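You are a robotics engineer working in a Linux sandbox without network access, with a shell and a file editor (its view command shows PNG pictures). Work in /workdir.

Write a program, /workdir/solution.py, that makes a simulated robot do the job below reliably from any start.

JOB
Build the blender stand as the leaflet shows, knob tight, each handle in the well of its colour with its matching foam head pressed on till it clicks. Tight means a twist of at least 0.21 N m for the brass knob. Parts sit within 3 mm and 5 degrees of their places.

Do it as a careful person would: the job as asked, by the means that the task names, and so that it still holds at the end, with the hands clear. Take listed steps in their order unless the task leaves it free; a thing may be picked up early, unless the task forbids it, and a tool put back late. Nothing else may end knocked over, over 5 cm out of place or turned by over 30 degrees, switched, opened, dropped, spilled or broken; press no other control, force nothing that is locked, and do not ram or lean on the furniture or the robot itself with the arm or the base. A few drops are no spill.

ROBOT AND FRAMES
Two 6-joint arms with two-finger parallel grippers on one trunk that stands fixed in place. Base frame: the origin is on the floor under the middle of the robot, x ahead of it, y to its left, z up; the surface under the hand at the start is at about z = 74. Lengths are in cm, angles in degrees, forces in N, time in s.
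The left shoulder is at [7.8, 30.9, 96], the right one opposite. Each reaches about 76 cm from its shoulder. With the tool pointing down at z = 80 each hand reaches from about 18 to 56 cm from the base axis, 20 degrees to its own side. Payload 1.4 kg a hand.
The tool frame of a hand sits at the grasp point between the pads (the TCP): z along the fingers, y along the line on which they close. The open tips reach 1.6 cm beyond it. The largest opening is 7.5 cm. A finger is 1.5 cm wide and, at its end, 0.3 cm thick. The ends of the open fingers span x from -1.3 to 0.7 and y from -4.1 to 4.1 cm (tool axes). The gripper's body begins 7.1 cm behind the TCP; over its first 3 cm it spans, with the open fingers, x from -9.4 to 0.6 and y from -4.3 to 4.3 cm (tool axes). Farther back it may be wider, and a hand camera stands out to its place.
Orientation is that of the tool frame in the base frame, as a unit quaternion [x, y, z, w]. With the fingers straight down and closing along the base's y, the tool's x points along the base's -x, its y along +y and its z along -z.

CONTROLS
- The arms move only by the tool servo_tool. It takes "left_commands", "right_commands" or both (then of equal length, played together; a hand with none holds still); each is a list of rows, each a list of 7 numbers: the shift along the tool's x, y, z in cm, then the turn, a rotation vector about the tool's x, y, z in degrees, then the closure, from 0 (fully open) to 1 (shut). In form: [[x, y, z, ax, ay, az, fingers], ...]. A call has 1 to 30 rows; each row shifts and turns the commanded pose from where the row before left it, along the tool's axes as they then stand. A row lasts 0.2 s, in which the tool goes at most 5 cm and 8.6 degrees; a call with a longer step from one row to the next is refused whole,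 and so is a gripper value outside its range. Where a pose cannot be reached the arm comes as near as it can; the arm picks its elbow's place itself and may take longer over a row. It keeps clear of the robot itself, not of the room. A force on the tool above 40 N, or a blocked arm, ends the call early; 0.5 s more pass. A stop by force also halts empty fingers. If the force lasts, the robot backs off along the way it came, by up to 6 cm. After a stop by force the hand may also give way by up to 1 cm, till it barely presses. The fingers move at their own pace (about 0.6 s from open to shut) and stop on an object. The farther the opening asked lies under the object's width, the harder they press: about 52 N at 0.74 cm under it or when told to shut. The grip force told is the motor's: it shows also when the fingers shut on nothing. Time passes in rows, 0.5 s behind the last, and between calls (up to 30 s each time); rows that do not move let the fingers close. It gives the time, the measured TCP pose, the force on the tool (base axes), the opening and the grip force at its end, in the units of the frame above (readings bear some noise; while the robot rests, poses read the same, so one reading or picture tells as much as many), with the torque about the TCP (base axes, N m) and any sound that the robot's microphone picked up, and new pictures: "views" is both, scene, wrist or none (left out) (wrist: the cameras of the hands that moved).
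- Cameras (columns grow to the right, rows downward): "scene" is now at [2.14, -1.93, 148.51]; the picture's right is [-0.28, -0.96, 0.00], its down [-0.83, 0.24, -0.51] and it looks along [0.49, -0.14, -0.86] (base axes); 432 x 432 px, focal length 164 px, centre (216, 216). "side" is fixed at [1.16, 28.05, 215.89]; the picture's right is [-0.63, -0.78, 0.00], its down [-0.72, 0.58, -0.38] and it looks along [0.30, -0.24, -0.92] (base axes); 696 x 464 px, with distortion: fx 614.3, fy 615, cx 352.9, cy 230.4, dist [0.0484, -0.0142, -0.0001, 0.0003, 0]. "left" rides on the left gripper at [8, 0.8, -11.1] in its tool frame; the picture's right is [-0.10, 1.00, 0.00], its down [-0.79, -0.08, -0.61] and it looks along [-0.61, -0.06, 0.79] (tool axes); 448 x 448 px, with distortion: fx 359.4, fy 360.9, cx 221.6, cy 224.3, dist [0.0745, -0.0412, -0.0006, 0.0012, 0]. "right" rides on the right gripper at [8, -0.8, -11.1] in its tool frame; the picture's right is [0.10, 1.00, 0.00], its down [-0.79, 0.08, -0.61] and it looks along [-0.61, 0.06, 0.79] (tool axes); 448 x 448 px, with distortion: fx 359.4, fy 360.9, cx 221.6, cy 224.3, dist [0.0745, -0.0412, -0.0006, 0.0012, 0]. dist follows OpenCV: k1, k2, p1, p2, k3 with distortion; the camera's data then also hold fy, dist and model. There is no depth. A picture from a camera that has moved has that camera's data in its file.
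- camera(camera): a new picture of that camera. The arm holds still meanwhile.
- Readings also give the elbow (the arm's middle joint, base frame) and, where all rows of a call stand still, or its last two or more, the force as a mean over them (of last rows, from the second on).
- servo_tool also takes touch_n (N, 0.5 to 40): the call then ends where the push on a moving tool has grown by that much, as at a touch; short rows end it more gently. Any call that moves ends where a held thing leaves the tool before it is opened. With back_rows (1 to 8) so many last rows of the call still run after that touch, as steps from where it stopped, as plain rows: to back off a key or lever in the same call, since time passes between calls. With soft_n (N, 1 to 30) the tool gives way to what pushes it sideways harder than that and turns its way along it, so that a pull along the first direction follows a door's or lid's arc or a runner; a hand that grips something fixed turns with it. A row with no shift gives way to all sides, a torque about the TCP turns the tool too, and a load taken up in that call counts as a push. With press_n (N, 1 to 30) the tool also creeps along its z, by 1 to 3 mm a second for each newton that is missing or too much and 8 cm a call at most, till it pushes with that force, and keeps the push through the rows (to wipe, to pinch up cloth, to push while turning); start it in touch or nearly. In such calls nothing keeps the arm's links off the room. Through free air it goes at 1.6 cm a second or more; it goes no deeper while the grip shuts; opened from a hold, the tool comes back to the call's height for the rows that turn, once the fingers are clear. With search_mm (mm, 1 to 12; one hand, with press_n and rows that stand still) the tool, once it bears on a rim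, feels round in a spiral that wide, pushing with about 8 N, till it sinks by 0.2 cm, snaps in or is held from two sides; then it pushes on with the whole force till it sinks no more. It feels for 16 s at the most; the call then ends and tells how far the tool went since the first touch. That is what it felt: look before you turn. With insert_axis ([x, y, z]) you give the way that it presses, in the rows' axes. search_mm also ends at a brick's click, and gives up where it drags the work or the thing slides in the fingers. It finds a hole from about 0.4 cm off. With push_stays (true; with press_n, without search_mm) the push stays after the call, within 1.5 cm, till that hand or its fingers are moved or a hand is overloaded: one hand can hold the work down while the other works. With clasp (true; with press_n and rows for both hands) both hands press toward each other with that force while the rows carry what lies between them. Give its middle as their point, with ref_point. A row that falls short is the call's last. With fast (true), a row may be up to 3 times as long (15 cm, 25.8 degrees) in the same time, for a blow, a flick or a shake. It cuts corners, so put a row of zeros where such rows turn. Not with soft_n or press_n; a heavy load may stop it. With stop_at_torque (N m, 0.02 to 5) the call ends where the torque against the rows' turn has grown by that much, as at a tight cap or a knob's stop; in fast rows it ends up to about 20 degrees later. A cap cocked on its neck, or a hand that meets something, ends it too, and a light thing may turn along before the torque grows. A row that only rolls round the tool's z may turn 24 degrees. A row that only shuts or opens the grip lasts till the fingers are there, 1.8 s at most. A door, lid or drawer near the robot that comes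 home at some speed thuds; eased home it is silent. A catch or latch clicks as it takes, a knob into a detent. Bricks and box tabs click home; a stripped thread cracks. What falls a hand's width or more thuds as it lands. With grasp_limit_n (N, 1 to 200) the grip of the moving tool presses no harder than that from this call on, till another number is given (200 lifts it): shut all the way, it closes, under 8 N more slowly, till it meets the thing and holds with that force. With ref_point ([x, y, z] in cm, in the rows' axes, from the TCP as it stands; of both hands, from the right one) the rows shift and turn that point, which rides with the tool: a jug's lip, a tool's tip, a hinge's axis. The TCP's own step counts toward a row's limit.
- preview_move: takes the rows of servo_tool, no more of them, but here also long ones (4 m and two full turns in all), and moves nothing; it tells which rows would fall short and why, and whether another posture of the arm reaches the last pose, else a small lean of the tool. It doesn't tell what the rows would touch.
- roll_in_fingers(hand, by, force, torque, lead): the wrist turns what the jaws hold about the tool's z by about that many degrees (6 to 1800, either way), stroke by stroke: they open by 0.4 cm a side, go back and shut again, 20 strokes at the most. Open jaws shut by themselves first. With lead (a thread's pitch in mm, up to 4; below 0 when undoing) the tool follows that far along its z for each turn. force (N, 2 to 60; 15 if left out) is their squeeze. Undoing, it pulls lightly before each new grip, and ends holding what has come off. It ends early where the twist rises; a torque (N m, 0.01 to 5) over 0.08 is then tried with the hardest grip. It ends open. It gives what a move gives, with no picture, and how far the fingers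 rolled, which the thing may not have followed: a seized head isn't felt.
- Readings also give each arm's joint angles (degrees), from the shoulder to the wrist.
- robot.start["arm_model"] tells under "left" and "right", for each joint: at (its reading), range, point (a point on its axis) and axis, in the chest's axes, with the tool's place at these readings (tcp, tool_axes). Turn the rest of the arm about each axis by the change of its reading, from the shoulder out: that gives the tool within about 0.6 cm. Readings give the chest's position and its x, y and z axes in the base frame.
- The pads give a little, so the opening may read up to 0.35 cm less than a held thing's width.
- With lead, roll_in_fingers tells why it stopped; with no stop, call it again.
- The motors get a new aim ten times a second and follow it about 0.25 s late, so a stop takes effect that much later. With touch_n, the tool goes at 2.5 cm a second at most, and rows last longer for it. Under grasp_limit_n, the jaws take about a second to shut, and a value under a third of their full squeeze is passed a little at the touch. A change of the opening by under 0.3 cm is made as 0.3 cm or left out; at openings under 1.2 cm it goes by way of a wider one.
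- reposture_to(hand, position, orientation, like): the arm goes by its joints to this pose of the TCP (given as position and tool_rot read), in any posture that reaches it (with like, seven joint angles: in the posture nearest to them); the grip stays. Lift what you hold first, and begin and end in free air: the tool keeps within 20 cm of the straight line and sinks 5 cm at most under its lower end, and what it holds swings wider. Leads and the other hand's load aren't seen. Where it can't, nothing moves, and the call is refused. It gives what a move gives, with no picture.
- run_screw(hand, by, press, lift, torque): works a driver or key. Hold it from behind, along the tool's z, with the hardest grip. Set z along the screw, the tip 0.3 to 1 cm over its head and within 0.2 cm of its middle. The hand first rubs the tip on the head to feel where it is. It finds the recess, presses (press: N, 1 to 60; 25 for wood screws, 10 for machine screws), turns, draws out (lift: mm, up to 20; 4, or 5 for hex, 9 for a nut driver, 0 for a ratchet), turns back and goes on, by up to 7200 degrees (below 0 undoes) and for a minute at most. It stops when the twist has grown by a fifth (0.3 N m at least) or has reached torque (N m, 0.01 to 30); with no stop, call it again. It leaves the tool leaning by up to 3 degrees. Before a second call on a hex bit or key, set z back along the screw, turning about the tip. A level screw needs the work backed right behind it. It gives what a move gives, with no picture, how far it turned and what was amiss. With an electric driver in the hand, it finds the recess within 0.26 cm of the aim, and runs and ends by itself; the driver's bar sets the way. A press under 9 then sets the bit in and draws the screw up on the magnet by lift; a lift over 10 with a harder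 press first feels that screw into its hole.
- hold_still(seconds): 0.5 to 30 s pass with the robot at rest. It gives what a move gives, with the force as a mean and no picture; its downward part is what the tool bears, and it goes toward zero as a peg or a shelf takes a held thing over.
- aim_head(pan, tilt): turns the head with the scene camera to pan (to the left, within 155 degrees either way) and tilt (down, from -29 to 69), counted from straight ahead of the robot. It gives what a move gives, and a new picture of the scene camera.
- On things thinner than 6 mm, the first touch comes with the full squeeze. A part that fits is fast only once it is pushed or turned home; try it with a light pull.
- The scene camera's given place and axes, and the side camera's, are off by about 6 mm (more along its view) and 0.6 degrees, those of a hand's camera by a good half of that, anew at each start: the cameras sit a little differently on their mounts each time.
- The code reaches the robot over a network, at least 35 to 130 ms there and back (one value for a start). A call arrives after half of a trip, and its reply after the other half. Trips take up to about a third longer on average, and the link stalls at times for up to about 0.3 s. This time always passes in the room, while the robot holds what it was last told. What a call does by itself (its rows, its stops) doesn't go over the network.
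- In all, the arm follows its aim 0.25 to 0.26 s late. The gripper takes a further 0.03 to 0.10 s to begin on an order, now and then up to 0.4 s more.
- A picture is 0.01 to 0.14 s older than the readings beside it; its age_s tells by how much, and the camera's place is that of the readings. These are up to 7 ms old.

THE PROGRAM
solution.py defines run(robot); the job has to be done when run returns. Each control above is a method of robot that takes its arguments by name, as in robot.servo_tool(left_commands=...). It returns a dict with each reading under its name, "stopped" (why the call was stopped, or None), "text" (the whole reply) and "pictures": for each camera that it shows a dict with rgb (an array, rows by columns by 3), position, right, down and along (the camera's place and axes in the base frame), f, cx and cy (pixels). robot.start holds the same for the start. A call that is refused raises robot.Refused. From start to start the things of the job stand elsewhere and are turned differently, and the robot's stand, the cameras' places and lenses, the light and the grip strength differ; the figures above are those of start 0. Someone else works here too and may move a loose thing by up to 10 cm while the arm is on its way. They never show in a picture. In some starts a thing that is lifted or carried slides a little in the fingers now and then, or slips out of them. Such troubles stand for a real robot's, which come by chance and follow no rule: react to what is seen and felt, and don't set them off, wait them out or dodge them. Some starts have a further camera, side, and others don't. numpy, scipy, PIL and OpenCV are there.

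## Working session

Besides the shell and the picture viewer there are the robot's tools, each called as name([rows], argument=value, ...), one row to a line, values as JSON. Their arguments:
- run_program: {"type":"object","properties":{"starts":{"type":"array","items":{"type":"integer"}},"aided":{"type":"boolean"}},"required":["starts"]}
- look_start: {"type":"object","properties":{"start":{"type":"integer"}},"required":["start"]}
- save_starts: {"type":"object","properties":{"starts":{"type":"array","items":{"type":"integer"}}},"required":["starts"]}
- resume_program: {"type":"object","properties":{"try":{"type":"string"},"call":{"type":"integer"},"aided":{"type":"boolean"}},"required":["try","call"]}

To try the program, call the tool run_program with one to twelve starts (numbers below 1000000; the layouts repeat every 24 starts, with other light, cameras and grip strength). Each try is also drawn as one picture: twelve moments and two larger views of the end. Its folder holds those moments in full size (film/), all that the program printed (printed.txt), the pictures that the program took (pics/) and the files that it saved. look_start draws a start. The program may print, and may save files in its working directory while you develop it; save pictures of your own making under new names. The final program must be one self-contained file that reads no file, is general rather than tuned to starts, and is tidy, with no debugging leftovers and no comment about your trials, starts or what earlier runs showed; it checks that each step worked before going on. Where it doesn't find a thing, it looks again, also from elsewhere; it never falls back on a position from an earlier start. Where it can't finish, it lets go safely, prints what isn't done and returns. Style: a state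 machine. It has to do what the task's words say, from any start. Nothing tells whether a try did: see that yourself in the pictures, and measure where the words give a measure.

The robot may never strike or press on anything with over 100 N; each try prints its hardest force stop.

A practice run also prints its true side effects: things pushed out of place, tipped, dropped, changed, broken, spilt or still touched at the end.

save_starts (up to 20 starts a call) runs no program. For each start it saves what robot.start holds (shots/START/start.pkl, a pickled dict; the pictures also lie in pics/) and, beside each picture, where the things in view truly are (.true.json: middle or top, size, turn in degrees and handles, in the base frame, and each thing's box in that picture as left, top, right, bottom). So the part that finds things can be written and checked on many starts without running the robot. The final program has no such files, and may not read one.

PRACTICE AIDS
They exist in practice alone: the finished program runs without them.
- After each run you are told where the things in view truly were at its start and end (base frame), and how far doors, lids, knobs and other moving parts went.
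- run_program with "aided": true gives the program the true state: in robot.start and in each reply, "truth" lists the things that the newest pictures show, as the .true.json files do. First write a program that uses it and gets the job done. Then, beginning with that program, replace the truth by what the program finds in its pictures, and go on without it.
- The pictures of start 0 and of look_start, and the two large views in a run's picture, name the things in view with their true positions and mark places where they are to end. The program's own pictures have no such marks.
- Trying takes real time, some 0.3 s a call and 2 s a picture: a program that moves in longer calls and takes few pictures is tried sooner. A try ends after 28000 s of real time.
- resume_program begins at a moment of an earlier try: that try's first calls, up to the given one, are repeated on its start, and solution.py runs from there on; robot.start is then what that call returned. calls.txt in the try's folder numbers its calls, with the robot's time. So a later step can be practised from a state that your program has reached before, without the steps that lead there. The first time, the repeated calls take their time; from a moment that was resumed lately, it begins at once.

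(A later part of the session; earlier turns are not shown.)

View /workdir/runs/023_start82/film.png

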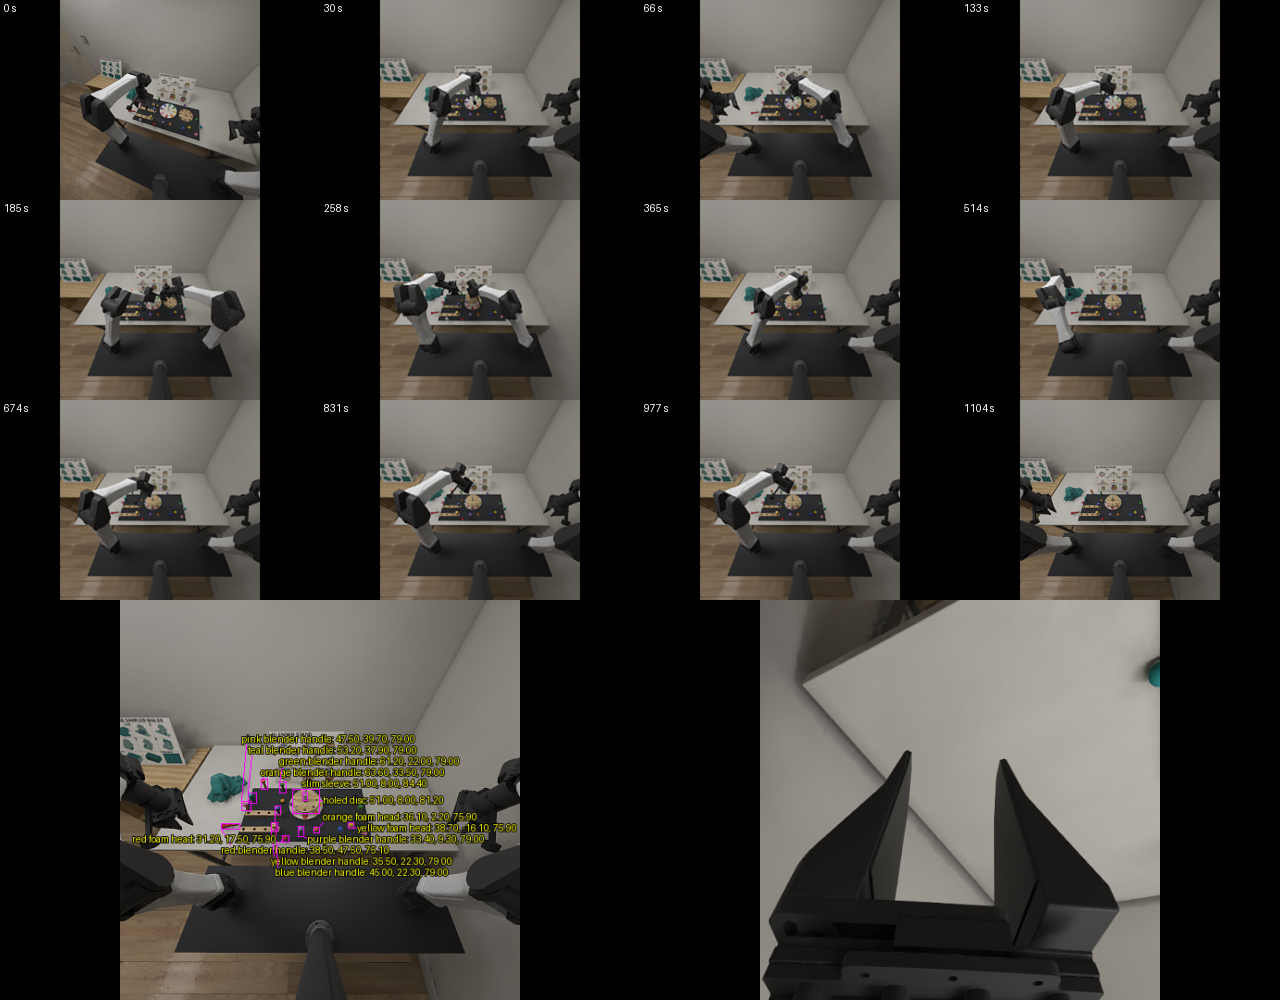

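```bash
cd /workdir && cat src/k_job.py
```

```text
# ---------------------------------------------------------------------------------------------- the job

PATIENCE = 11  # troubles and detours with one part before it is given up


class Job:
    """The state machine. Each state is a method that returns the next one."""

    def __init__(self, robot):
        self.robot, self.rig = robot, Rig(robot)
        self.bench = self.planner = self.scout = None
        self.part = self.choice = self.arm = self.fitter = None
        self.aside, self.shut_in = False, []  # whether the part is only to be set down elsewhere; others that are
        self.regrip = False  # whether the part is to be set down and taken anew
        self.troubles, self.reviews = Counter(), 0

    def run(self):
        state = self.survey
        while state:
            log("--", state.__name__, self.part.name if self.part else "")  # dev
            try:
                state = state()
            except (Trouble, ArithmeticError, ValueError, LookupError, cv2.error) as trouble:
                print(f"Trouble: {trouble}.")
                if not isinstance(trouble, Trouble): log("CRASH", traceback.format_exc())  # dev
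                self.troubles[self.part] += 1
                state = self.recover if self.troubles[self.part] < PATIENCE + 3 else self.finish

    # ------------------------------------------------------------------ finding things

    def survey(self):
        """Finds the plate, calibrates the arms on it and maps the table."""
        for arm in self.rig.arms:
            self.rig.follow(arm, [arm.kinematics.solve(parking(arm))[0]], rest=0)
        for pan, tilt in ((0, 55), (-20, 45), (20, 45), (0, 65)):
            rough, score = spot_plate(View(self.robot.aim_head(pan=pan, tilt=tilt)["pictures"]["scene"]), (25, -35), (75, 35))
            if score > 3:
                break
        else:
            raise Trouble("the base plate is nowhere to be seen")
        bench = self.bench = Bench(rough)
        self.planner = Planner(self.rig, bench)
        self.scout = Scout(self.rig, bench, self.planner)
        shots = self.scout.sweep(SURVEY + ROUND_THE_PLATE)
        sightings = [(shot, *seen) for shot in shots for seen in [sight_plate(shot, rough)] if seen]
        bench.frame = bench.plate = calibrate(self.rig.arms, sightings, rough)
        log("plate", self.bench.plate[:3, 3], heading(self.bench.plate[:3, 0]), len(sightings), [a.offsets for a in self.rig.arms])  # dev
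        take_stock(bench, [view_of(shot) for shot in shots])
        self.shut_in = [part for part in bench.parts.values() if self.planner.shut_in(part)]
        log("shut in", [part.name for part in self.shut_in])  # dev
        return self.choose

    def choose(self):
        """The next part of the leaflet's first open step: far seats first, and what gave much trouble last."""
        todo = [part for part in self.bench.parts.values() if not part.seated]
        if not todo:
            return self.review
        self.shut_in = [part for part in self.shut_in if self.troubles[part] < 5]
        part = min(self.shut_in or todo, key=lambda p: (p.step, self.troubles[p] > 5, -self.bench.seat(p)[0, 3]))
        self.part, self.aside, self.regrip, self.fitter = part, bool(self.shut_in), False, None
        if self.part.name in SKIP: self.part.seated = True; return self.choose  # dev
        if self.part.kind == STOP: return None  # dev
        return self.locate if self.troubles[part] < PATIENCE else self.finish

    def locate(self):
        """Takes a close look at the part. After trouble with a head, its bare handle is looked at too."""
        part, bench = self.part, self.bench
        self.rig.head = part if part.kind == "head" else None
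        found = None if part.pose is None else self.scout.inspect(part, part.pose)
        if found is None:
            part.lose()
            found = self.scout.hunt(part, part.last_seen)
        if found is None:
            self.troubles[part] += 1
            raise Trouble(f"the {part.name} is nowhere to be seen")
        part.pose, part.keyed = found, not part.square or slope_of(found) < 25
        bench.allow_for(part)
        if part.kind == "head" and self.troubles[part] and not bench.over_seat(part, found):
            handle = bench.parts[part.mates[0]]
            if handle.seated and not self.scout.witness(handle):
                handle.seated = False
                return self.choose
        return self.plan

    def plan(self):
        """Chooses the arm and the grip. With none, what is in the way is moved first, or the part is drawn nearer."""
        self.choice = self.planner.pick(self.part, self.aside)
        blocker = None if self.choice else self.planner.blocker(self.part)
        if blocker:
            self.troubles[self.part] += 1
            self.part, self.aside = blocker, True
            return self.locate
        self.choice = self.choice or self.planner.rake(self.part)
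        if self.choice is None:
            raise Trouble(f"no way to take the {self.part.name}")
        return self.approach

    # ------------------------------------------------------------------ taking a part

    def approach(self):
        part, choice = self.part, self.choice
        arm, part.pose = choice.arm, choice.pose
        self.arm = arm
        log("pick", arm.hand, "cost", choice.cost, "angles", arm.kinematics.solve(choice.pose @ choice.grip)[0], "tilt", angle_between((choice.pose @ choice.grip)[:3, 2], -Z))  # dev
        self.scout.park(self.rig.other(arm))
        self.rig.grip(arm, choice.opening, rows=0)
        self.scout.go(arm, shifted(part.pose @ choice.grip, PICK_RISE * Z))
        views = self.rig.look(arm)
        found = track(self.bench, views, part, part.pose, pose(part.middle), [0.4, 0.4, 0.3, 1.5, 1.5, 1.5],
                      [1.5, 1.5, 0.7, 4, 4, 4])
        log("hover", found.pose[:3, 3] - part.pose[:3, 3], "share", found.share, found.count)  # dev
        show("hover", views, part.shape, found.pose)  # dev
        if found.share > 0.45 and found.count >= 15:
            part.pose = found.pose
        elif not hidden(self.bench.hiders((part.name, "post")), apply(part.pose, part.grip * Z), views[0].eye[None], 0.5)[0]:
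            raise Trouble(f"the {part.name} isn't where it was")
        return self.descend

    def descend(self):
        part, arm, rig, tool = self.part, self.arm, self.rig, self.part.pose @ self.choice.grip
        rig.straight(arm, shifted(tool, 2.8 * Z))
        rig.settle(arm, shifted(tool, 2.8 * Z))
        for rise in (2, 1.2, 0.6):
            rig.steer(arm, shifted(tool, rise * Z))
            if arm.force[2] > 9:
                rig.straight(arm, shifted(arm.tool, 3 * Z))
                raise Trouble(f"the hand met something on its way to the {part.name}")
        return self.grasp if self.choice.opening else self.draw_nearer

    def draw_nearer(self):
        """Presses lightly on the part with the shut fingertips and pulls it toward the shoulder."""
        part, arm, rig = self.part, self.arm, self.rig
        pull, unloaded = -RAKE * arm.outward(part.middle), arm.force[2]
        for depth in np.arange(-0.3, 1.3, 0.3):
            tool = shifted(part.pose @ self.choice.grip, -depth * Z)
            rig.steer(arm, tool, learn=0.3 * (depth < 0))
            log("  rake", depth, "miss", arm.tool[:3, 3] - tool[:3, 3], "F", arm.force)  # dev
            if arm.force[2] > unloaded + 4.5 or arm.tool[2, 3] - tool[2, 3] > 0.35:
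                break
        part.pose = shifted(part.pose, pull)
        self.troubles[part] += 1
        rig.follow(arm, arm.line(tool, shifted(tool, pull))[0], 0.4, rest=1)
        log("  raked", arm.tool[:3, 3] - tool[:3, 3], "F", arm.force)  # dev
        rig.straight(arm, shifted(tool, pull + PICK_RISE * Z))
        rig.grip(arm, part.width + PICK_ROOM)
        return self.choose

    def grasp(self):
        part, arm, rig = self.part, self.arm, self.rig
        place, tool = part.pose, part.pose @ self.choice.grip
        rig.steer(arm, tool)
        before = arm.tool  # dev
        rig.grip(arm, 0)
        log("grasp: miss", step_to(before, tool), "gap", arm.gap, "of", part.width, "force", arm.force, "moved", step_to(before, arm.tool), "sag", arm.sag)  # dev
        if not part.fills(arm.gap):
            raise Trouble(f"the fingers missed the {part.name}")
        arm.load = Load(part, inverse(arm.tool) @ place @ self.choice.aligned)
        part.lose()
        if self.bench.over_seat(part, place):
            seat = self.bench.seat(part)
            spin = heading(place[:3, 0]) - heading(seat[:3, 0])
            self.fitter = Fitter(self.scout, arm, seat @ pose(rotation=about(Z, spin - wrap(spin, 90) * part.square)))
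            return self.align
        rig.straight(arm, shifted(arm.tool, PICK_RISE * Z))
        return self.heft

    def heft(self):
        """Sees how the part lies in the fingers."""
        views = self.rig.look(self.arm)
        was = self.arm.tool @ self.arm.load.pose  # dev
        found = measure_held(self.bench, self.arm, views, [0.15, 0.15, 0.15, 2, 3, 2])
        log("held", step_to(was, found.pose), "share", found.share, found.count, "gap", self.arm.gap)  # dev
        show("held", views, self.part.shape, found.pose)  # dev
        return self.carry

    def carry(self):
        part, arm = self.part, self.arm
        place, to_seat = self.planner.put(arm, self.aside or self.regrip)
        fitter = Fitter(self.scout, arm, place)
        log("put", to_seat, place[:3, 3], "slope", slope_of(place), "angles", arm.kinematics.solve(fitter.tool_for(0))[0], "tilt", angle_between(fitter.tool_for(0)[:3, 2], -Z))  # dev
        self.scout.park(self.rig.other(arm))
        self.scout.go(arm, fitter.tool_for(part.entry + 2 if to_seat else 4), pace=2.0)
        self.fitter = fitter
        return self.align if to_seat else self.set_down

    def set_down(self):
        """Puts the part on the mat, to take it anew."""
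        self.fitter.touch_down()
        self.part.pose = self.arm.tool @ self.arm.load.pose
        self.let_go(PICK_RISE)
        self.troubles[self.part] += 1
        self.shut_in = [part for part in self.shut_in if part is not self.part]
        return self.choose

    # ------------------------------------------------------------------ putting it in

    def align(self):
        part, fitter = self.part, self.fitter
        fitter.call_observer()
        for rise in (1.4, 0.5):
            if fitter.rise() > part.entry + rise:
                fitter.lower(part.entry + rise, 0.3, 12)
            fitter.sight()
        return {"knob": self.screw_on, "head": self.press_on}.get(part.kind, self.insert)

    def insert(self):
        if self.part.square:
            self.fitter.slide_on()
        else:
            self.fitter.sink()
        return self.release

    def screw_on(self):
        fitter = self.fitter
        fitter.enter(self.part.entry, 0.35, 5)
        fitter.aside = pose()
        self.scout.park(self.rig.other(self.arm))
        Turner(self.rig, self.planner, self.arm, fitter.tool_for(fitter.rise() - 0.1)).tighten()
        return self.release

    def press_on(self):
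        self.fitter.press_on()
        return self.release

    def let_go(self, rise):
        self.open(self.arm)
        self.rig.straight(self.arm, shifted(self.arm.tool, rise * Z))

    def release(self):
        part = self.part
        top = STUD_TOP - part.seat[2] if part.square else part.height
        rise, part.pose = self.fitter.rise(), self.fitter.place
        self.let_go(max(top + 1.8 - part.grip - rise, 2))
        return self.check

    def check(self):
        part = self.part
        views, slack = self.scout.anchored(self.rig.look(*self.rig.arms), apply(part.pose, part.grip * Z))
        part.seated = confirm(self.bench, views, slack, part) or self.scout.witness(part)
        if not part.seated:
            raise Trouble(f"the {part.name} isn't in its place")
        twist = wrap(heading(part.pose[:3, 0]) - heading(self.bench.plate[:3, 0]), 90)
        if part.kind == "disc" and abs(twist) > 1.1 + 0.2 * self.troubles[part]:
            part.seated = False
            raise Trouble("the holes of the disc aren't right over the wells")
        return self.choose

    # ------------------------------------------------------------------ troubles and the end

    def recover(self):
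        """Goes on with a part that is still in the hand, or sets it down for a new grip; else starts that part anew.

        What is fast is let go where it is, and so is a head low on its pin, which would take its handle along.
        """
        part, arm, fitter = self.part, self.arm, self.fitter
        if part is None:
            return self.survey
        if arm is None:
            return self.choose
        self.fitter, low = None, arm.tool
        stuck = part.kind == "head" and arm.load is not None and fitter is not None and fitter.rise() < 0.3
        if arm.load is not None and part.fills(arm.gap) and not (part.fast or stuck):
            self.rig.straight(arm, shifted(low, max(part.entry + 2 - fitter.rise() if fitter else 0, 1) * Z))
            if not part.fast:
                self.regrip = self.troubles[part] % 2 == 0 or self.troubles[part] >= PATIENCE
                return self.carry if self.aside or self.regrip else self.heft
            self.rig.straight(arm, low)
        if arm.load is not None and (part.fast or stuck):
            clicked = part.fast and part.kind == "head"
            part.pose = self.bench.seat(part) if clicked else arm.tool @ arm.load.pose
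            self.let_go(3)
            return self.check if clicked else self.choose
        if arm.load is not None:
            part.last_seen = apply(arm.tool, PAD)
        self.open(arm)
        return self.choose

    def review(self):
        """Looks the finished stand over from both sides. The heads vouch for what lies under them."""
        self.reviews += 1
        views, middle = [], self.bench.plate[:3, 3] + 7 * Z
        for arm in self.rig.arms:
            self.scout.park(self.rig.other(arm))
            for aside in (-35, 35):
                views.append(self.scout.look_at(arm, middle, 34, 62, facing(heading(middle - arm.kinematics.root) + aside, 15)))
        views, slack = self.scout.anchored(views, middle)
        for part in self.bench.parts.values():
            if part.kind == "head":
                part.seated = confirm(self.bench, views, slack, part) or self.scout.witness(part)
        done = all(part.seated for part in self.bench.parts.values())
        return self.finish if done or self.reviews > 2 else self.choose

    def finish(self):
        """Sets down what is still held, takes both hands clear and tells how things stand."""
        for arm, step in itertools.product(self.rig.arms, (self.unload, self.open, self.scout.park)) if self.scout else ():
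            try:
                step(arm)
            except Trouble as trouble:
                print(f"Trouble: {trouble}.")
        undone = [part.name for part in (self.bench.parts if self.bench else all_parts()).values() if not part.seated]
        print(f"Not done: {', '.join(undone)}." if undone else "The stand is built.")

    def unload(self, arm):
        if arm.load is not None and not arm.load.part.fast:
            held = arm.tool @ arm.load.pose
            height = held[2, 3] - arm.load.part.depth(held[:3, 2]) - self.bench.floor(held[:3, 3])
            Fitter(self.scout, arm, shifted(held, -height * Z)).touch_down()

    def open(self, arm):
        arm.load = None
        if arm.closure == 1:
            self.rig.grip(arm, max(arm.gap, self.part.width) + RELEASE_ROOM)


def run(robot):
    Job(robot).run()
```

```bash
cd /workdir && sed -n 200,208p runs/023_start82/calls.txt | cut -c1-600; grep "^ *203" runs/023_start82/log.txt | cut -c1-1500; cat src/j_scout.py
```

```text
200 350.0 s servo_tool
201 351.2 s servo_tool
202 352.5 s servo_tool
203 354.1 s servo_tool
204 358.2 s servo_tool
205 359.1 s reposture_to
206 365.0 s servo_tool
207 365.8 s servo_tool
208 370.7 s servo_tool
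 203    TEXT stopped in row 1 (left hand): the force on the tool passed its limit at 40 N (the readings are from after the stop); the commanded pose is now the measured one [stopped in row 1 (left hand): the force on the tool passed its limit at 40 N (the readings are from after the stop); the commanded pose is now the measured one]
 203 PRINT Trouble: the left arm was stopped (stopped in row 1 (left hand): the force on the tool passed its limit at 40 N (the readings are from after the stop); the commanded pose is now the measured one).
 203 -- recover sleeve
 203 -- choose sleeve
 203 -- locate sleeve


# ---------------------------------------------------------------------------------------------- looking around

# places to look at, in the plate's frame on an arm's own side: x, y, distance, slope of the view, its turn outward
SURVEY = ((-17, 12, 38, 20, 0), (-17, 32, 38, 20, 0), (-4, 34, 36, 25, 20), (10, 34, 36, 35, 0), (10, 16, 34, 35, 0),
          (-6, 18, 36, 25, 30))
ROUND_THE_PLATE = ((0, 0, 30, 25, 0), (0, 0, 30, 35, 45), (0, 0, 32, 60, 35), (0, 0, 30, 55, 0), (0, 0, 32, 60, -35),
                   (0, 0, 30, 35, -50))


def parking(arm):
    return pose([26, 45 * SIDE[arm.hand], 103], attitude(30 * SIDE[arm.hand], 10))


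def facing(yaw, scale):
    """A cost for the yaws of a camera that should face one way."""
    return lambda yaws: (wrap(yaws - yaw) / scale) ** 2


def across(yaw):
    """A cost for the yaws of a camera that should look across a direction, from either side."""
    return lambda yaws: excess(abs(abs(wrap(yaws - yaw)) - 90) - 15, 18)


class Scout:
    """Moves the arms through free air, and finds things with their cameras."""

    def __init__(self, rig, bench, planner):
        self.rig, self.bench, self.planner = rig, bench, planner

    def go(self, arm, goal, pace=3.0, rest=2):
        up, across, down = self.planner.route(arm, goal)
        self.rig.follow(arm, [*up[1:], *across[1:], *down[1:]], pace, rest)

    def park(self, arm):
        if np.linalg.norm(step_to(arm.tool, parking(arm))) > 5:
            self.go(arm, parking(arm), rest=0)

    def viewpoint(self, arm, *wish):
        options = self.planner.viewpoints(arm, *wish)
        if not options:
            raise Trouble(f"no place for the {arm.hand} camera")
        return options[0][1]

    def look_at(self, arm, *wish):
        self.go(arm, self.viewpoint(arm, *wish), rest=1)
        return self.rig.look(arm)[0]

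    def nearest_arm(self, point):
        return min(self.rig.arms, key=lambda arm: np.linalg.norm(arm.kinematics.root - point))

    def sweep(self, stops):
        """Pictures of places beside the plate, from one arm after the other."""
        shots = []
        for arm in self.rig.arms:
            self.park(self.rig.other(arm))
            for x, y, distance, slope, aside in stops:
                point = apply(self.bench.plate, [x, y * SIDE[arm.hand], 0])
                yaw = heading(point - arm.kinematics.root) + aside * SIDE[arm.hand]
                self.go(arm, self.viewpoint(arm, point, distance, slope, facing(yaw, 20)), rest=1)
                picture = self.rig.pictures(arm)[0]
                shots.append(Shot(arm, arm.read - arm.lag, arm.gap, picture))
        return shots

    def inspect(self, part, rough):
        """Two close looks at where a part should be. Gives its fitted pose, or None if it isn't there."""
        bench, point = self.bench, apply(rough, part.height / 2 * Z)
        arm, hiders = self.nearest_arm(point), bench.hiders((part.name, "post"))
        self.park(self.rig.other(arm))
        distance = 20 + part.radius + 0.7 * part.height
        views = [self.look_at(arm, point, distance, 10, lambda yaws: 0, hiders)]
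        first, along = heading(point - views[0].eye), heading(rough[:3, 2])

        def yaw_cost(yaws):
            if part.square and slope_of(rough) > 30:
                return (wrap(yaws - along, 180) / 20) ** 2
            return excess(45 - abs(wrap(yaws - first)), 20)

        views.append(self.look_at(arm, point, distance, 50, yaw_cost, hiders))
        clean = unexplained(bench, views, part)
        options = [(0, rough[:3, 3], rough[:3, 2]), polish(bench, clean, part, rough[:3, 3], rough[:3, 2], (0.3, 0.25, 0.15)),
                   search_at(bench, clean, part, point, [0])]

        def weighed(option):
            found = measure(bench, views, part, pose(option[1], swing(Z, option[2])))
            score = likeness(clean, part, found.pose[None, :3, 3], found.pose[None, :3, 2])[0]
            return found.share + score - 0.1 * (slope_of(found.pose) > 1), found, score

        fits = [weighed(option) for option in options]
        if max(merit for merit, _, _ in fits) < 1.65:
            fits += [weighed(search_at(bench, clean, part, point, [slope])) for slope in slopes_of(part)]
            top = apply(max(fits, key=lambda option: option[0])[1].pose, part.grip * Z)
            fits.append(weighed(search_at(bench, clean, part, top, [0])))
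        _, found, score = max(fits, key=lambda option: option[0])
        log("inspect", part.name, found.pose[:3, 3], "slope", slope_of(found.pose), "yaw", heading(found.pose[:3, 0]), "share", found.share, found.count, "like", score, [slope_of(f.pose) for m, f, s in fits], [m for m, f, s in fits])  # dev
        show("inspect", views, part.shape, found.pose)  # dev
        doubtful = part.reversible and found.share + score < 1.55 and not bore_seen(views, part, found.pose)
        sunk = found.pose[2, 3] - part.depth(found.pose[:3, 2]) < bench.floor(found.pose[:3, 3], -2) - 1
        if (doubtful or sunk) and not bench.over_seat(part, found.pose):
            return None
        return found.pose if found.share > 0.5 and found.count >= 25 and score > max(0.4, 1.1 - found.share) else None

    def anchored(self, views, point, hiders=()):
        """Some pictures, set right by the stand near a point, and how many pixels each may still be off."""
        follow_stand(self.bench, views, hiders)
        slack = [UNANCHORED] * len(views)
        for whole, least in ((False, 45), (True, 15)):
            if UNANCHORED in slack:
                sights, stand = stand_in(self.bench, views, hiders, whole)
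                slack = [anchor(sight, stand, self.bench.plate, point, least) if pixels == UNANCHORED else pixels
                         for sight, pixels in zip(sights, slack)]
        return views, slack

    def witness(self, part):
        """Whether a part is seen in its seat from the side, by one hand's camera or else by the other's."""
        point = apply(self.bench.seat(part), part.grip * Z)
        hiders = self.bench.hiders((part.name, *part.mates))
        for arm in sorted(self.rig.arms, key=lambda arm: np.linalg.norm(arm.kinematics.root - point)):
            self.park(self.rig.other(arm))
            self.go(arm, self.viewpoint(arm, point, 28, 62, lambda yaws: 0, hiders))
            if confirm(self.bench, *self.anchored(self.rig.look(arm), point), part):
                return True
        return False

    def hunt(self, part, near):
        """Looks for a part round a place, then on the whole table. Gives its fitted pose, or None."""
        seat = self.bench.seat(part)
        for rise in (0.3, part.entry) if near is not None and np.hypot(*(near - seat[:3, 3])[:2]) < 3 else ():
            found = self.inspect(part, shifted(seat, rise * Z))
            if found is not None:
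                return found
        if near is not None:
            arm = self.nearest_arm(near)
            self.park(self.rig.other(arm))
            ahead = heading(near - arm.kinematics.root)
            views = [self.look_at(arm, np.r_[near[:2], MAT_TOP], 42, 25, facing(ahead + aside, 25)) for aside in (-45, 0, 45)]
            found = self.verify(part, views, near, 2)
            if found is not None:
                return found
        return self.verify(part, [view_of(shot) for shot in self.sweep(SURVEY + ROUND_THE_PLATE[:1])], None, 4)

    def verify(self, part, views, near, count):
        """Inspects the likeliest places of a part in some pictures."""
        tried = []
        for score, rough in search(self.bench, unexplained(self.bench, views, part), part, near):
            if score > 0.3 and len(tried) < count and all(np.linalg.norm(rough[:3, 3] - spot) > 2 for spot in tried):
                log("seek", score, rough[:3, 3], slope_of(rough))  # dev
                tried.append(rough[:3, 3])
                found = self.inspect(part, rough)
                if found is not None:
                    return found
        return None
```

```bash
cd /workdir && cat src/h_arm.py
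```

```text
# ---------------------------------------------------------------------------------------------- the arms

PLAY = np.array([0.04, 0.25, 0.1, 0.5, 0.42, 0.5])  # how far friction keeps each joint behind its aim
BACKLASH = np.array([0.11, 0, 0, 0, 0, 0])  # how far a link trails its motor; the arm's weight takes it up but in the yaw
TAKE_UP = np.array([10, 2, 2, 2, 2, 2])  # how briskly the aim takes up both when a joint turns back
STIFFNESS = np.array([400, 400, 400, 20, 20, 20])  # N m per radian
LIGHT_GRIP, FULL_GRIP = 15, 200
LINK = 5.0  # the radius of the forearm and the wrist
Load = namedtuple("Load", "part pose")  # a part in a hand, with its pose in the tool's frame


class Trouble(Exception):
    """A step did not work."""


class Stopped(Trouble):
    """The robot ended a move early."""


class Arm:
    """One arm: what it is told, what it reads, and what the calibration adds to its readings."""

    def __init__(self, hand, start):
        self.hand, self.kinematics = hand, Kinematics(hand, start["arm_model"][hand])
        self.offsets, self.sag, self.gain = np.zeros(6), np.zeros(6), np.ones(3)
        self.closure, self.load = 0.0, None
        self.claims = []  # joint angles that it is about to take, and that the other arm has to keep clear of
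        self.read, self.lag = np.zeros(6), np.zeros(6)
        self.note(start)
        self.forget_aim()
        self.told_mount = inverse(self.kinematics.forward(self.read)) @ View(start["pictures"][hand]).pose
        self.mount = self.told_mount

    def note(self, reply):
        def reading(name):
            return np.array(reply[f"{self.hand}_{name}"], float)

        read = self.kinematics.sharpened(self.kinematics.from_reading(reading("joint angles")), reading("position"),
                                         Rotation.from_quat(reading("tool_rot")).as_matrix())
        self.read, self.lag = read, np.clip(self.lag + read - self.read, -BACKLASH, BACKLASH)
        self.posture, self.gap = reading("joint angles"), float(reading("finger_gap"))
        self.force = reading("mean force" if f"{self.hand}_mean force" in reply else "wrist_force")
        self.torque = reading("ft_torque")

    def forget_aim(self):
        """At the start and after a stop the robot aims at about where it is."""
        self.aim, self.wanted, self.lead, self.adrift = self.read, self.read - self.lag, self.lag, True

    def aims_for(self, angles):
        """What to aim at for the joints to come to some angles, one set after the other."""
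        aims = []
        for wanted in angles - self.offsets + self.sag:
            self.lead = np.clip(self.lead + TAKE_UP * (wanted - self.wanted), -PLAY - BACKLASH, PLAY + BACKLASH)
            self.wanted = wanted
            aims.append(wanted + self.lead)
        return aims

    @property
    def angles(self):
        return self.read - self.lag + self.offsets

    @property
    def tool(self):
        return self.kinematics.forward(self.angles)

    def outward(self, point):
        """The level direction from the shoulder to a point."""
        return unit((point - self.kinematics.root) * [1, 1, 0])

    def shapes(self, whole=True):
        return hand_shapes(self.tool, self.gap, whole)

    def body(self, angles):
        """The middles and radii of balls that cover the hand, its load, and the arm up to its elbow."""
        tools, joints, _ = self.kinematics.chain(angles)
        elbow, bend, wrist = np.moveaxis(joints[..., 2:5, :], -2, 0)
        links = np.stack([elbow + (bend - elbow) * share for share in np.linspace(0, 1, 6)] + [wrist], -2)
        balls = self.balls()
        return np.concatenate([apply(tools, balls[:, :3]), links], -2), np.r_[balls[:, 3], [LINK] * 7]

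    def own_room(self, angles, balls):
        """The room that balls in the tool's frame and the wrist have from the robot's front bar and the shoulder."""
        tools, joints, _ = self.kinematics.chain(angles)
        x, y, z = np.moveaxis(np.concatenate([apply(tools, balls[:, :3]), joints[..., 3:5, :]], -2), -1, 0)
        post = np.hypot(x - self.kinematics.root[0], y - self.kinematics.root[1])
        room = np.minimum(from_edge(x - BAR_FRONT, z - BAR_TOP), from_edge(post - 7, z - 100)) - np.r_[balls[:, 3], 2.2, 2.2]
        return np.minimum(room.min(-1), (angles[..., 1] + 45) / 3)

    def balls(self):
        """Balls that cover the hand and its load, in the tool's frame."""
        balls = hand_balls(self.gap)
        return balls if self.load is None else np.vstack([balls, self.load.part.balls(self.load.pose)])

    def angles_for(self, goal, tip=PAD):
        return self.kinematics.nearest(goal[None], tip)[0][0]

    def line(self, start, goal):
        """Joint angles along a straight line of the tool, and their least margin."""
        step = step_to(start, goal)
        count = math.ceil(max(np.linalg.norm(step[:3]) / 1.5, np.linalg.norm(step[3:]) / 4, 1))
        shares = np.arange(count + 1)[:, None] / count
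        angles, margins = self.kinematics.nearest(start @ pose(shares * step[:3], turn(shares * step[3:])), PAD)
        return angles, margins.min()

    def spread(self, knots, shift, angle):
        """Joint angles along a way through knots, so that the tool goes in even steps of at most that size."""
        shares = np.linspace(0, len(knots) - 1, 8 * len(knots) + 24)
        dense = np.transpose([np.interp(shares, np.arange(len(knots)), joint) for joint in np.transpose(knots)])
        tools = self.kinematics.forward(dense)
        steps = inverse(tools[:-1]) @ tools[1:]
        way = np.cumsum(np.r_[0, np.maximum(np.linalg.norm(steps[:, :3, 3], axis=1) / shift,
                                            np.linalg.norm(turn_of(steps[:, :3, :3]), axis=1) / angle) + 1e-9])
        stops = np.linspace(0, way[-1], math.ceil(way[-1]) + 1)
        return np.transpose([np.interp(stops, way, joint) for joint in dense.T])

    def push(self, force, angles):
        """How far the aim has to lie beyond some joint angles for the pads to push straight down with a force."""
        levers = np.degrees(self.kinematics.slopes(angles, PAD)[1][2]) / 100
        return np.degrees(-force * levers / STIFFNESS)

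    def learn(self, goal, tip, share):
        """Allows for a share of what the tool misses of a pose. The big joints make up for a wrist that sticks."""
        change = self.angles_for(goal, tip) - self.angles
        change[3:] -= np.clip(change[3:], -0.15, 0.15)
        tool, slopes = self.kinematics.slopes(self.angles + change, tip)
        change[:3] += np.linalg.solve(slopes[:3, :3], apply(goal, tip) - apply(tool, tip))
        self.sag = np.clip(self.sag + share * np.clip(change, -2, 2), -6, 6)


def rows_between(a, b):
    """Steps from one pose to another that are short enough for a row each."""
    step = step_to(a, b)
    count = math.ceil(max(np.linalg.norm(step[:3]) / 4.5, np.linalg.norm(step[3:]) / 8, 1))
    poses = [nudged(a, step * k / count) for k in range(count + 1)]
    return [step_to(start, end) for start, end in zip(poses, poses[1:])]


class Rig:
    """The robot's two arms and their cameras."""

    def __init__(self, robot):
        self.robot, self.arms = robot, [Arm(hand, robot.start) for hand in HANDS]
        self.head = None  # the foam head that is being worked on, to which a snap or a pop belongs

    def other(self, arm):
        return self.arms[1 - self.arms.index(arm)]

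    def call(self, **arguments):
        try:
            reply = self.robot.servo_tool(**arguments)
        except self.robot.Refused as refusal:
            raise Trouble(f"a move was refused ({refusal})") from refusal
        for arm in self.arms:
            arm.note(reply)
        snap, pop = reply["text"].rfind("snap"), reply["text"].rfind("pop")
        if self.head is not None and snap != pop:
            self.head.fast = snap > pop
        return reply

    def fix_aim(self, arm):
        """Rows are steps from the robot's aim, so it has to be known exactly: sets it to where the arm is."""
        tool = arm.kinematics.forward(arm.read)
        try:
            reply = self.robot.reposture_to(hand=arm.hand, position=tool[:3, 3].tolist(), like=arm.posture.tolist(),
                                            orientation=Rotation.from_matrix(tool[:3, :3]).as_quat().tolist())
        except self.robot.Refused:
            log("  aim not fixed")  # dev
            return
        arm.aim, arm.adrift = arm.read, bool(reply["stopped"])
        arm.note(reply)

    def play(self, arm, aims, rest=2, **options):
        """Takes an arm's aim through some joint angles, a row for each, and rests there for some rows."""
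        if arm.adrift:
            self.fix_aim(arm)
        poses = arm.kinematics.forward([arm.aim, *aims] + [aims[-1]] * rest)
        rows = [[*map(float, step), arm.closure] for a, b in zip(poses, poses[1:]) for step in rows_between(a, b)]
        for first in range(0, len(rows), 30):
            reply = self.call(**{f"{arm.hand}_commands": rows[first:first + 30]}, **options)
            if reply["stopped"]:
                arm.forget_aim()
                raise Stopped(f"the {arm.hand} arm was stopped ({reply['stopped']})")
            if "out of reach" in reply["text"]:
                arm.forget_aim()
                raise Trouble(f"the {arm.hand} arm fell short")
        arm.aim = aims[-1]

    def follow(self, arm, knots, pace=3.0, rest=2):
        """Moves through free air along knots of joint angles, at so many cm a row."""
        self.play(arm, arm.aims_for(arm.spread([arm.angles, *knots], pace, min(2.3 * pace, 6.5))[1:]), rest)
        if rest > 1:
            arm.learn(arm.kinematics.forward(knots[-1]), PAD, 0.6)

    def straight(self, arm, goal, pace=1.5, rest=2):
        angles, margin = arm.line(arm.tool, goal)
        if margin < -2:
            raise Trouble(f"the {arm.hand} arm can't follow a straight line")
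        self.follow(arm, angles[1:], pace, rest)

    def steer(self, arm, goal, tip=PAD, learn=0.3):
        """One short step to a pose. A share of what the tip misses of it is allowed for in the next."""
        aim, = arm.aims_for(arm.angles_for(goal, tip)[None])
        self.play(arm, arm.spread([arm.aim, aim], 0.6, 3)[1:])
        arm.learn(goal, tip, learn)

    def settle(self, arm, goal):
        """Steers in free air till the pads are at a pose."""
        for _ in range(5):
            if np.linalg.norm(apply(arm.tool, PAD) - apply(goal, PAD)) < 0.25:
                return
            self.steer(arm, goal, learn=0.5)
        raise Trouble(f"the {arm.hand} hand doesn't get where it should")

    def grip(self, arm, opening, force=FULL_GRIP, rows=3):
        arm.closure = float(np.clip(1 - opening / OPEN, 0, 1))
        self.play(arm, [arm.aim], rows, grasp_limit_n=force)

    def pictures(self, *arms):
        rows = {f"{arm.hand}_commands": [[0, 0, 0, 0, 0, 0, arm.closure]] for arm in arms}
        pictures = self.call(views="wrist", **rows)["pictures"]
        return [pictures[arm.hand] for arm in arms]

    def look(self, *arms):
        """What some hands' cameras see now, with what the hands themselves hide."""
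        views = []
        for arm, picture in zip(arms, self.pictures(*arms)):
            views.append(View(picture, arm.gain))
            views[-1].pose = arm.tool @ arm.mount
        for arm, view in zip(arms, views):
            view.hands = arm.shapes(False) + self.other(arm).shapes()
            view.cover(view.hands)
        return views


# ---------------------------------------------------------------------------------------------- calibration

Shot = namedtuple("Shot", "arm read gap picture")


def sight_plate(shot, rough):
    """The camera's pose as seen from the plate in one picture and the weights of its six errors, or None."""
    view = View(shot.picture)
    plate, score = spot_plate(view, rough[:2, 3] - 7, rough[:2, 3] + 7)
    if score < 3.5:
        return None
    plate = petals_seen(view, plate)
    hand = hand_shapes(shot.arm.kinematics.forward(shot.read), shot.gap, False)
    found = fit([(view, [(POST, plate)] + hand)], PLATE, plate, plate, [2, 2, 2, 5, 5, 5])
    if found.share < 0.6 or found.count < 120:
        return None
    seen, lever = inverse(found.pose) @ view.pose, np.eye(6)
    lever[:3, 3:] = np.radians(np.cross(np.eye(3), seen[:3, 3]))
    spread = found.spread + lever @ np.diag(np.repeat([0.05, 0.12], 3) ** 2) @ lever.T
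    return seen, np.linalg.inv(np.linalg.cholesky(spread))


def calibrate(arms, sightings, rough):
    """Sets the joints' offsets and the cameras' mounts so that all sightings agree on the plate's pose; gives that."""
    start = np.r_[rough[:3, 3], heading(rough[:3, 0]), np.zeros(24)]
    sigma = np.r_[5, 5, 0.05, 10, np.tile([2] * 6 + [0.25] * 3 + [0.3] * 3, 2)]

    def misses(x):
        back, errors, out = inverse(pose(x[:3], about(Z, x[3]))), x[4:].reshape(2, 2, 6), [(x - start) / sigma]
        for shot, seen, weights in sightings:
            offsets, slip = errors[arms.index(shot.arm)]
            camera = shot.arm.kinematics.forward(shot.read + offsets) @ nudged(shot.arm.told_mount, slip)
            out.append(weights @ step_to(pose(), back @ camera @ inverse(seen)))
        return np.concatenate(out)

    x = least_squares(misses, least_squares(misses, start).x, loss="soft_l1", f_scale=2.5).x
    plate = pose(x[:3], about(Z, x[3]))
    for arm, (offsets, slip) in zip(arms, x[4:].reshape(2, 2, 6)):
        arm.offsets, arm.mount = offsets, nudged(arm.told_mount, slip)
        views = [view_of(shot) for shot, _, _ in sightings if shot.arm is arm]
        whites = [view.colours(pixels)[sample(view.free, pixels) > 0.99]
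                  for view in views for pixels in [view.project(apply(plate, ring(3.5, 0, 24)))]]
        arm.gain = arm.gain * 200 / np.median(np.vstack(whites), 0)
    return plate


def view_of(shot):
    view, tool = View(shot.picture, shot.arm.gain), shot.arm.kinematics.forward(shot.read + shot.arm.offsets)
    view.pose, view.hands = tool @ shot.arm.mount, hand_shapes(tool, shot.gap, False)
    view.cover(view.hands)
    return view
```

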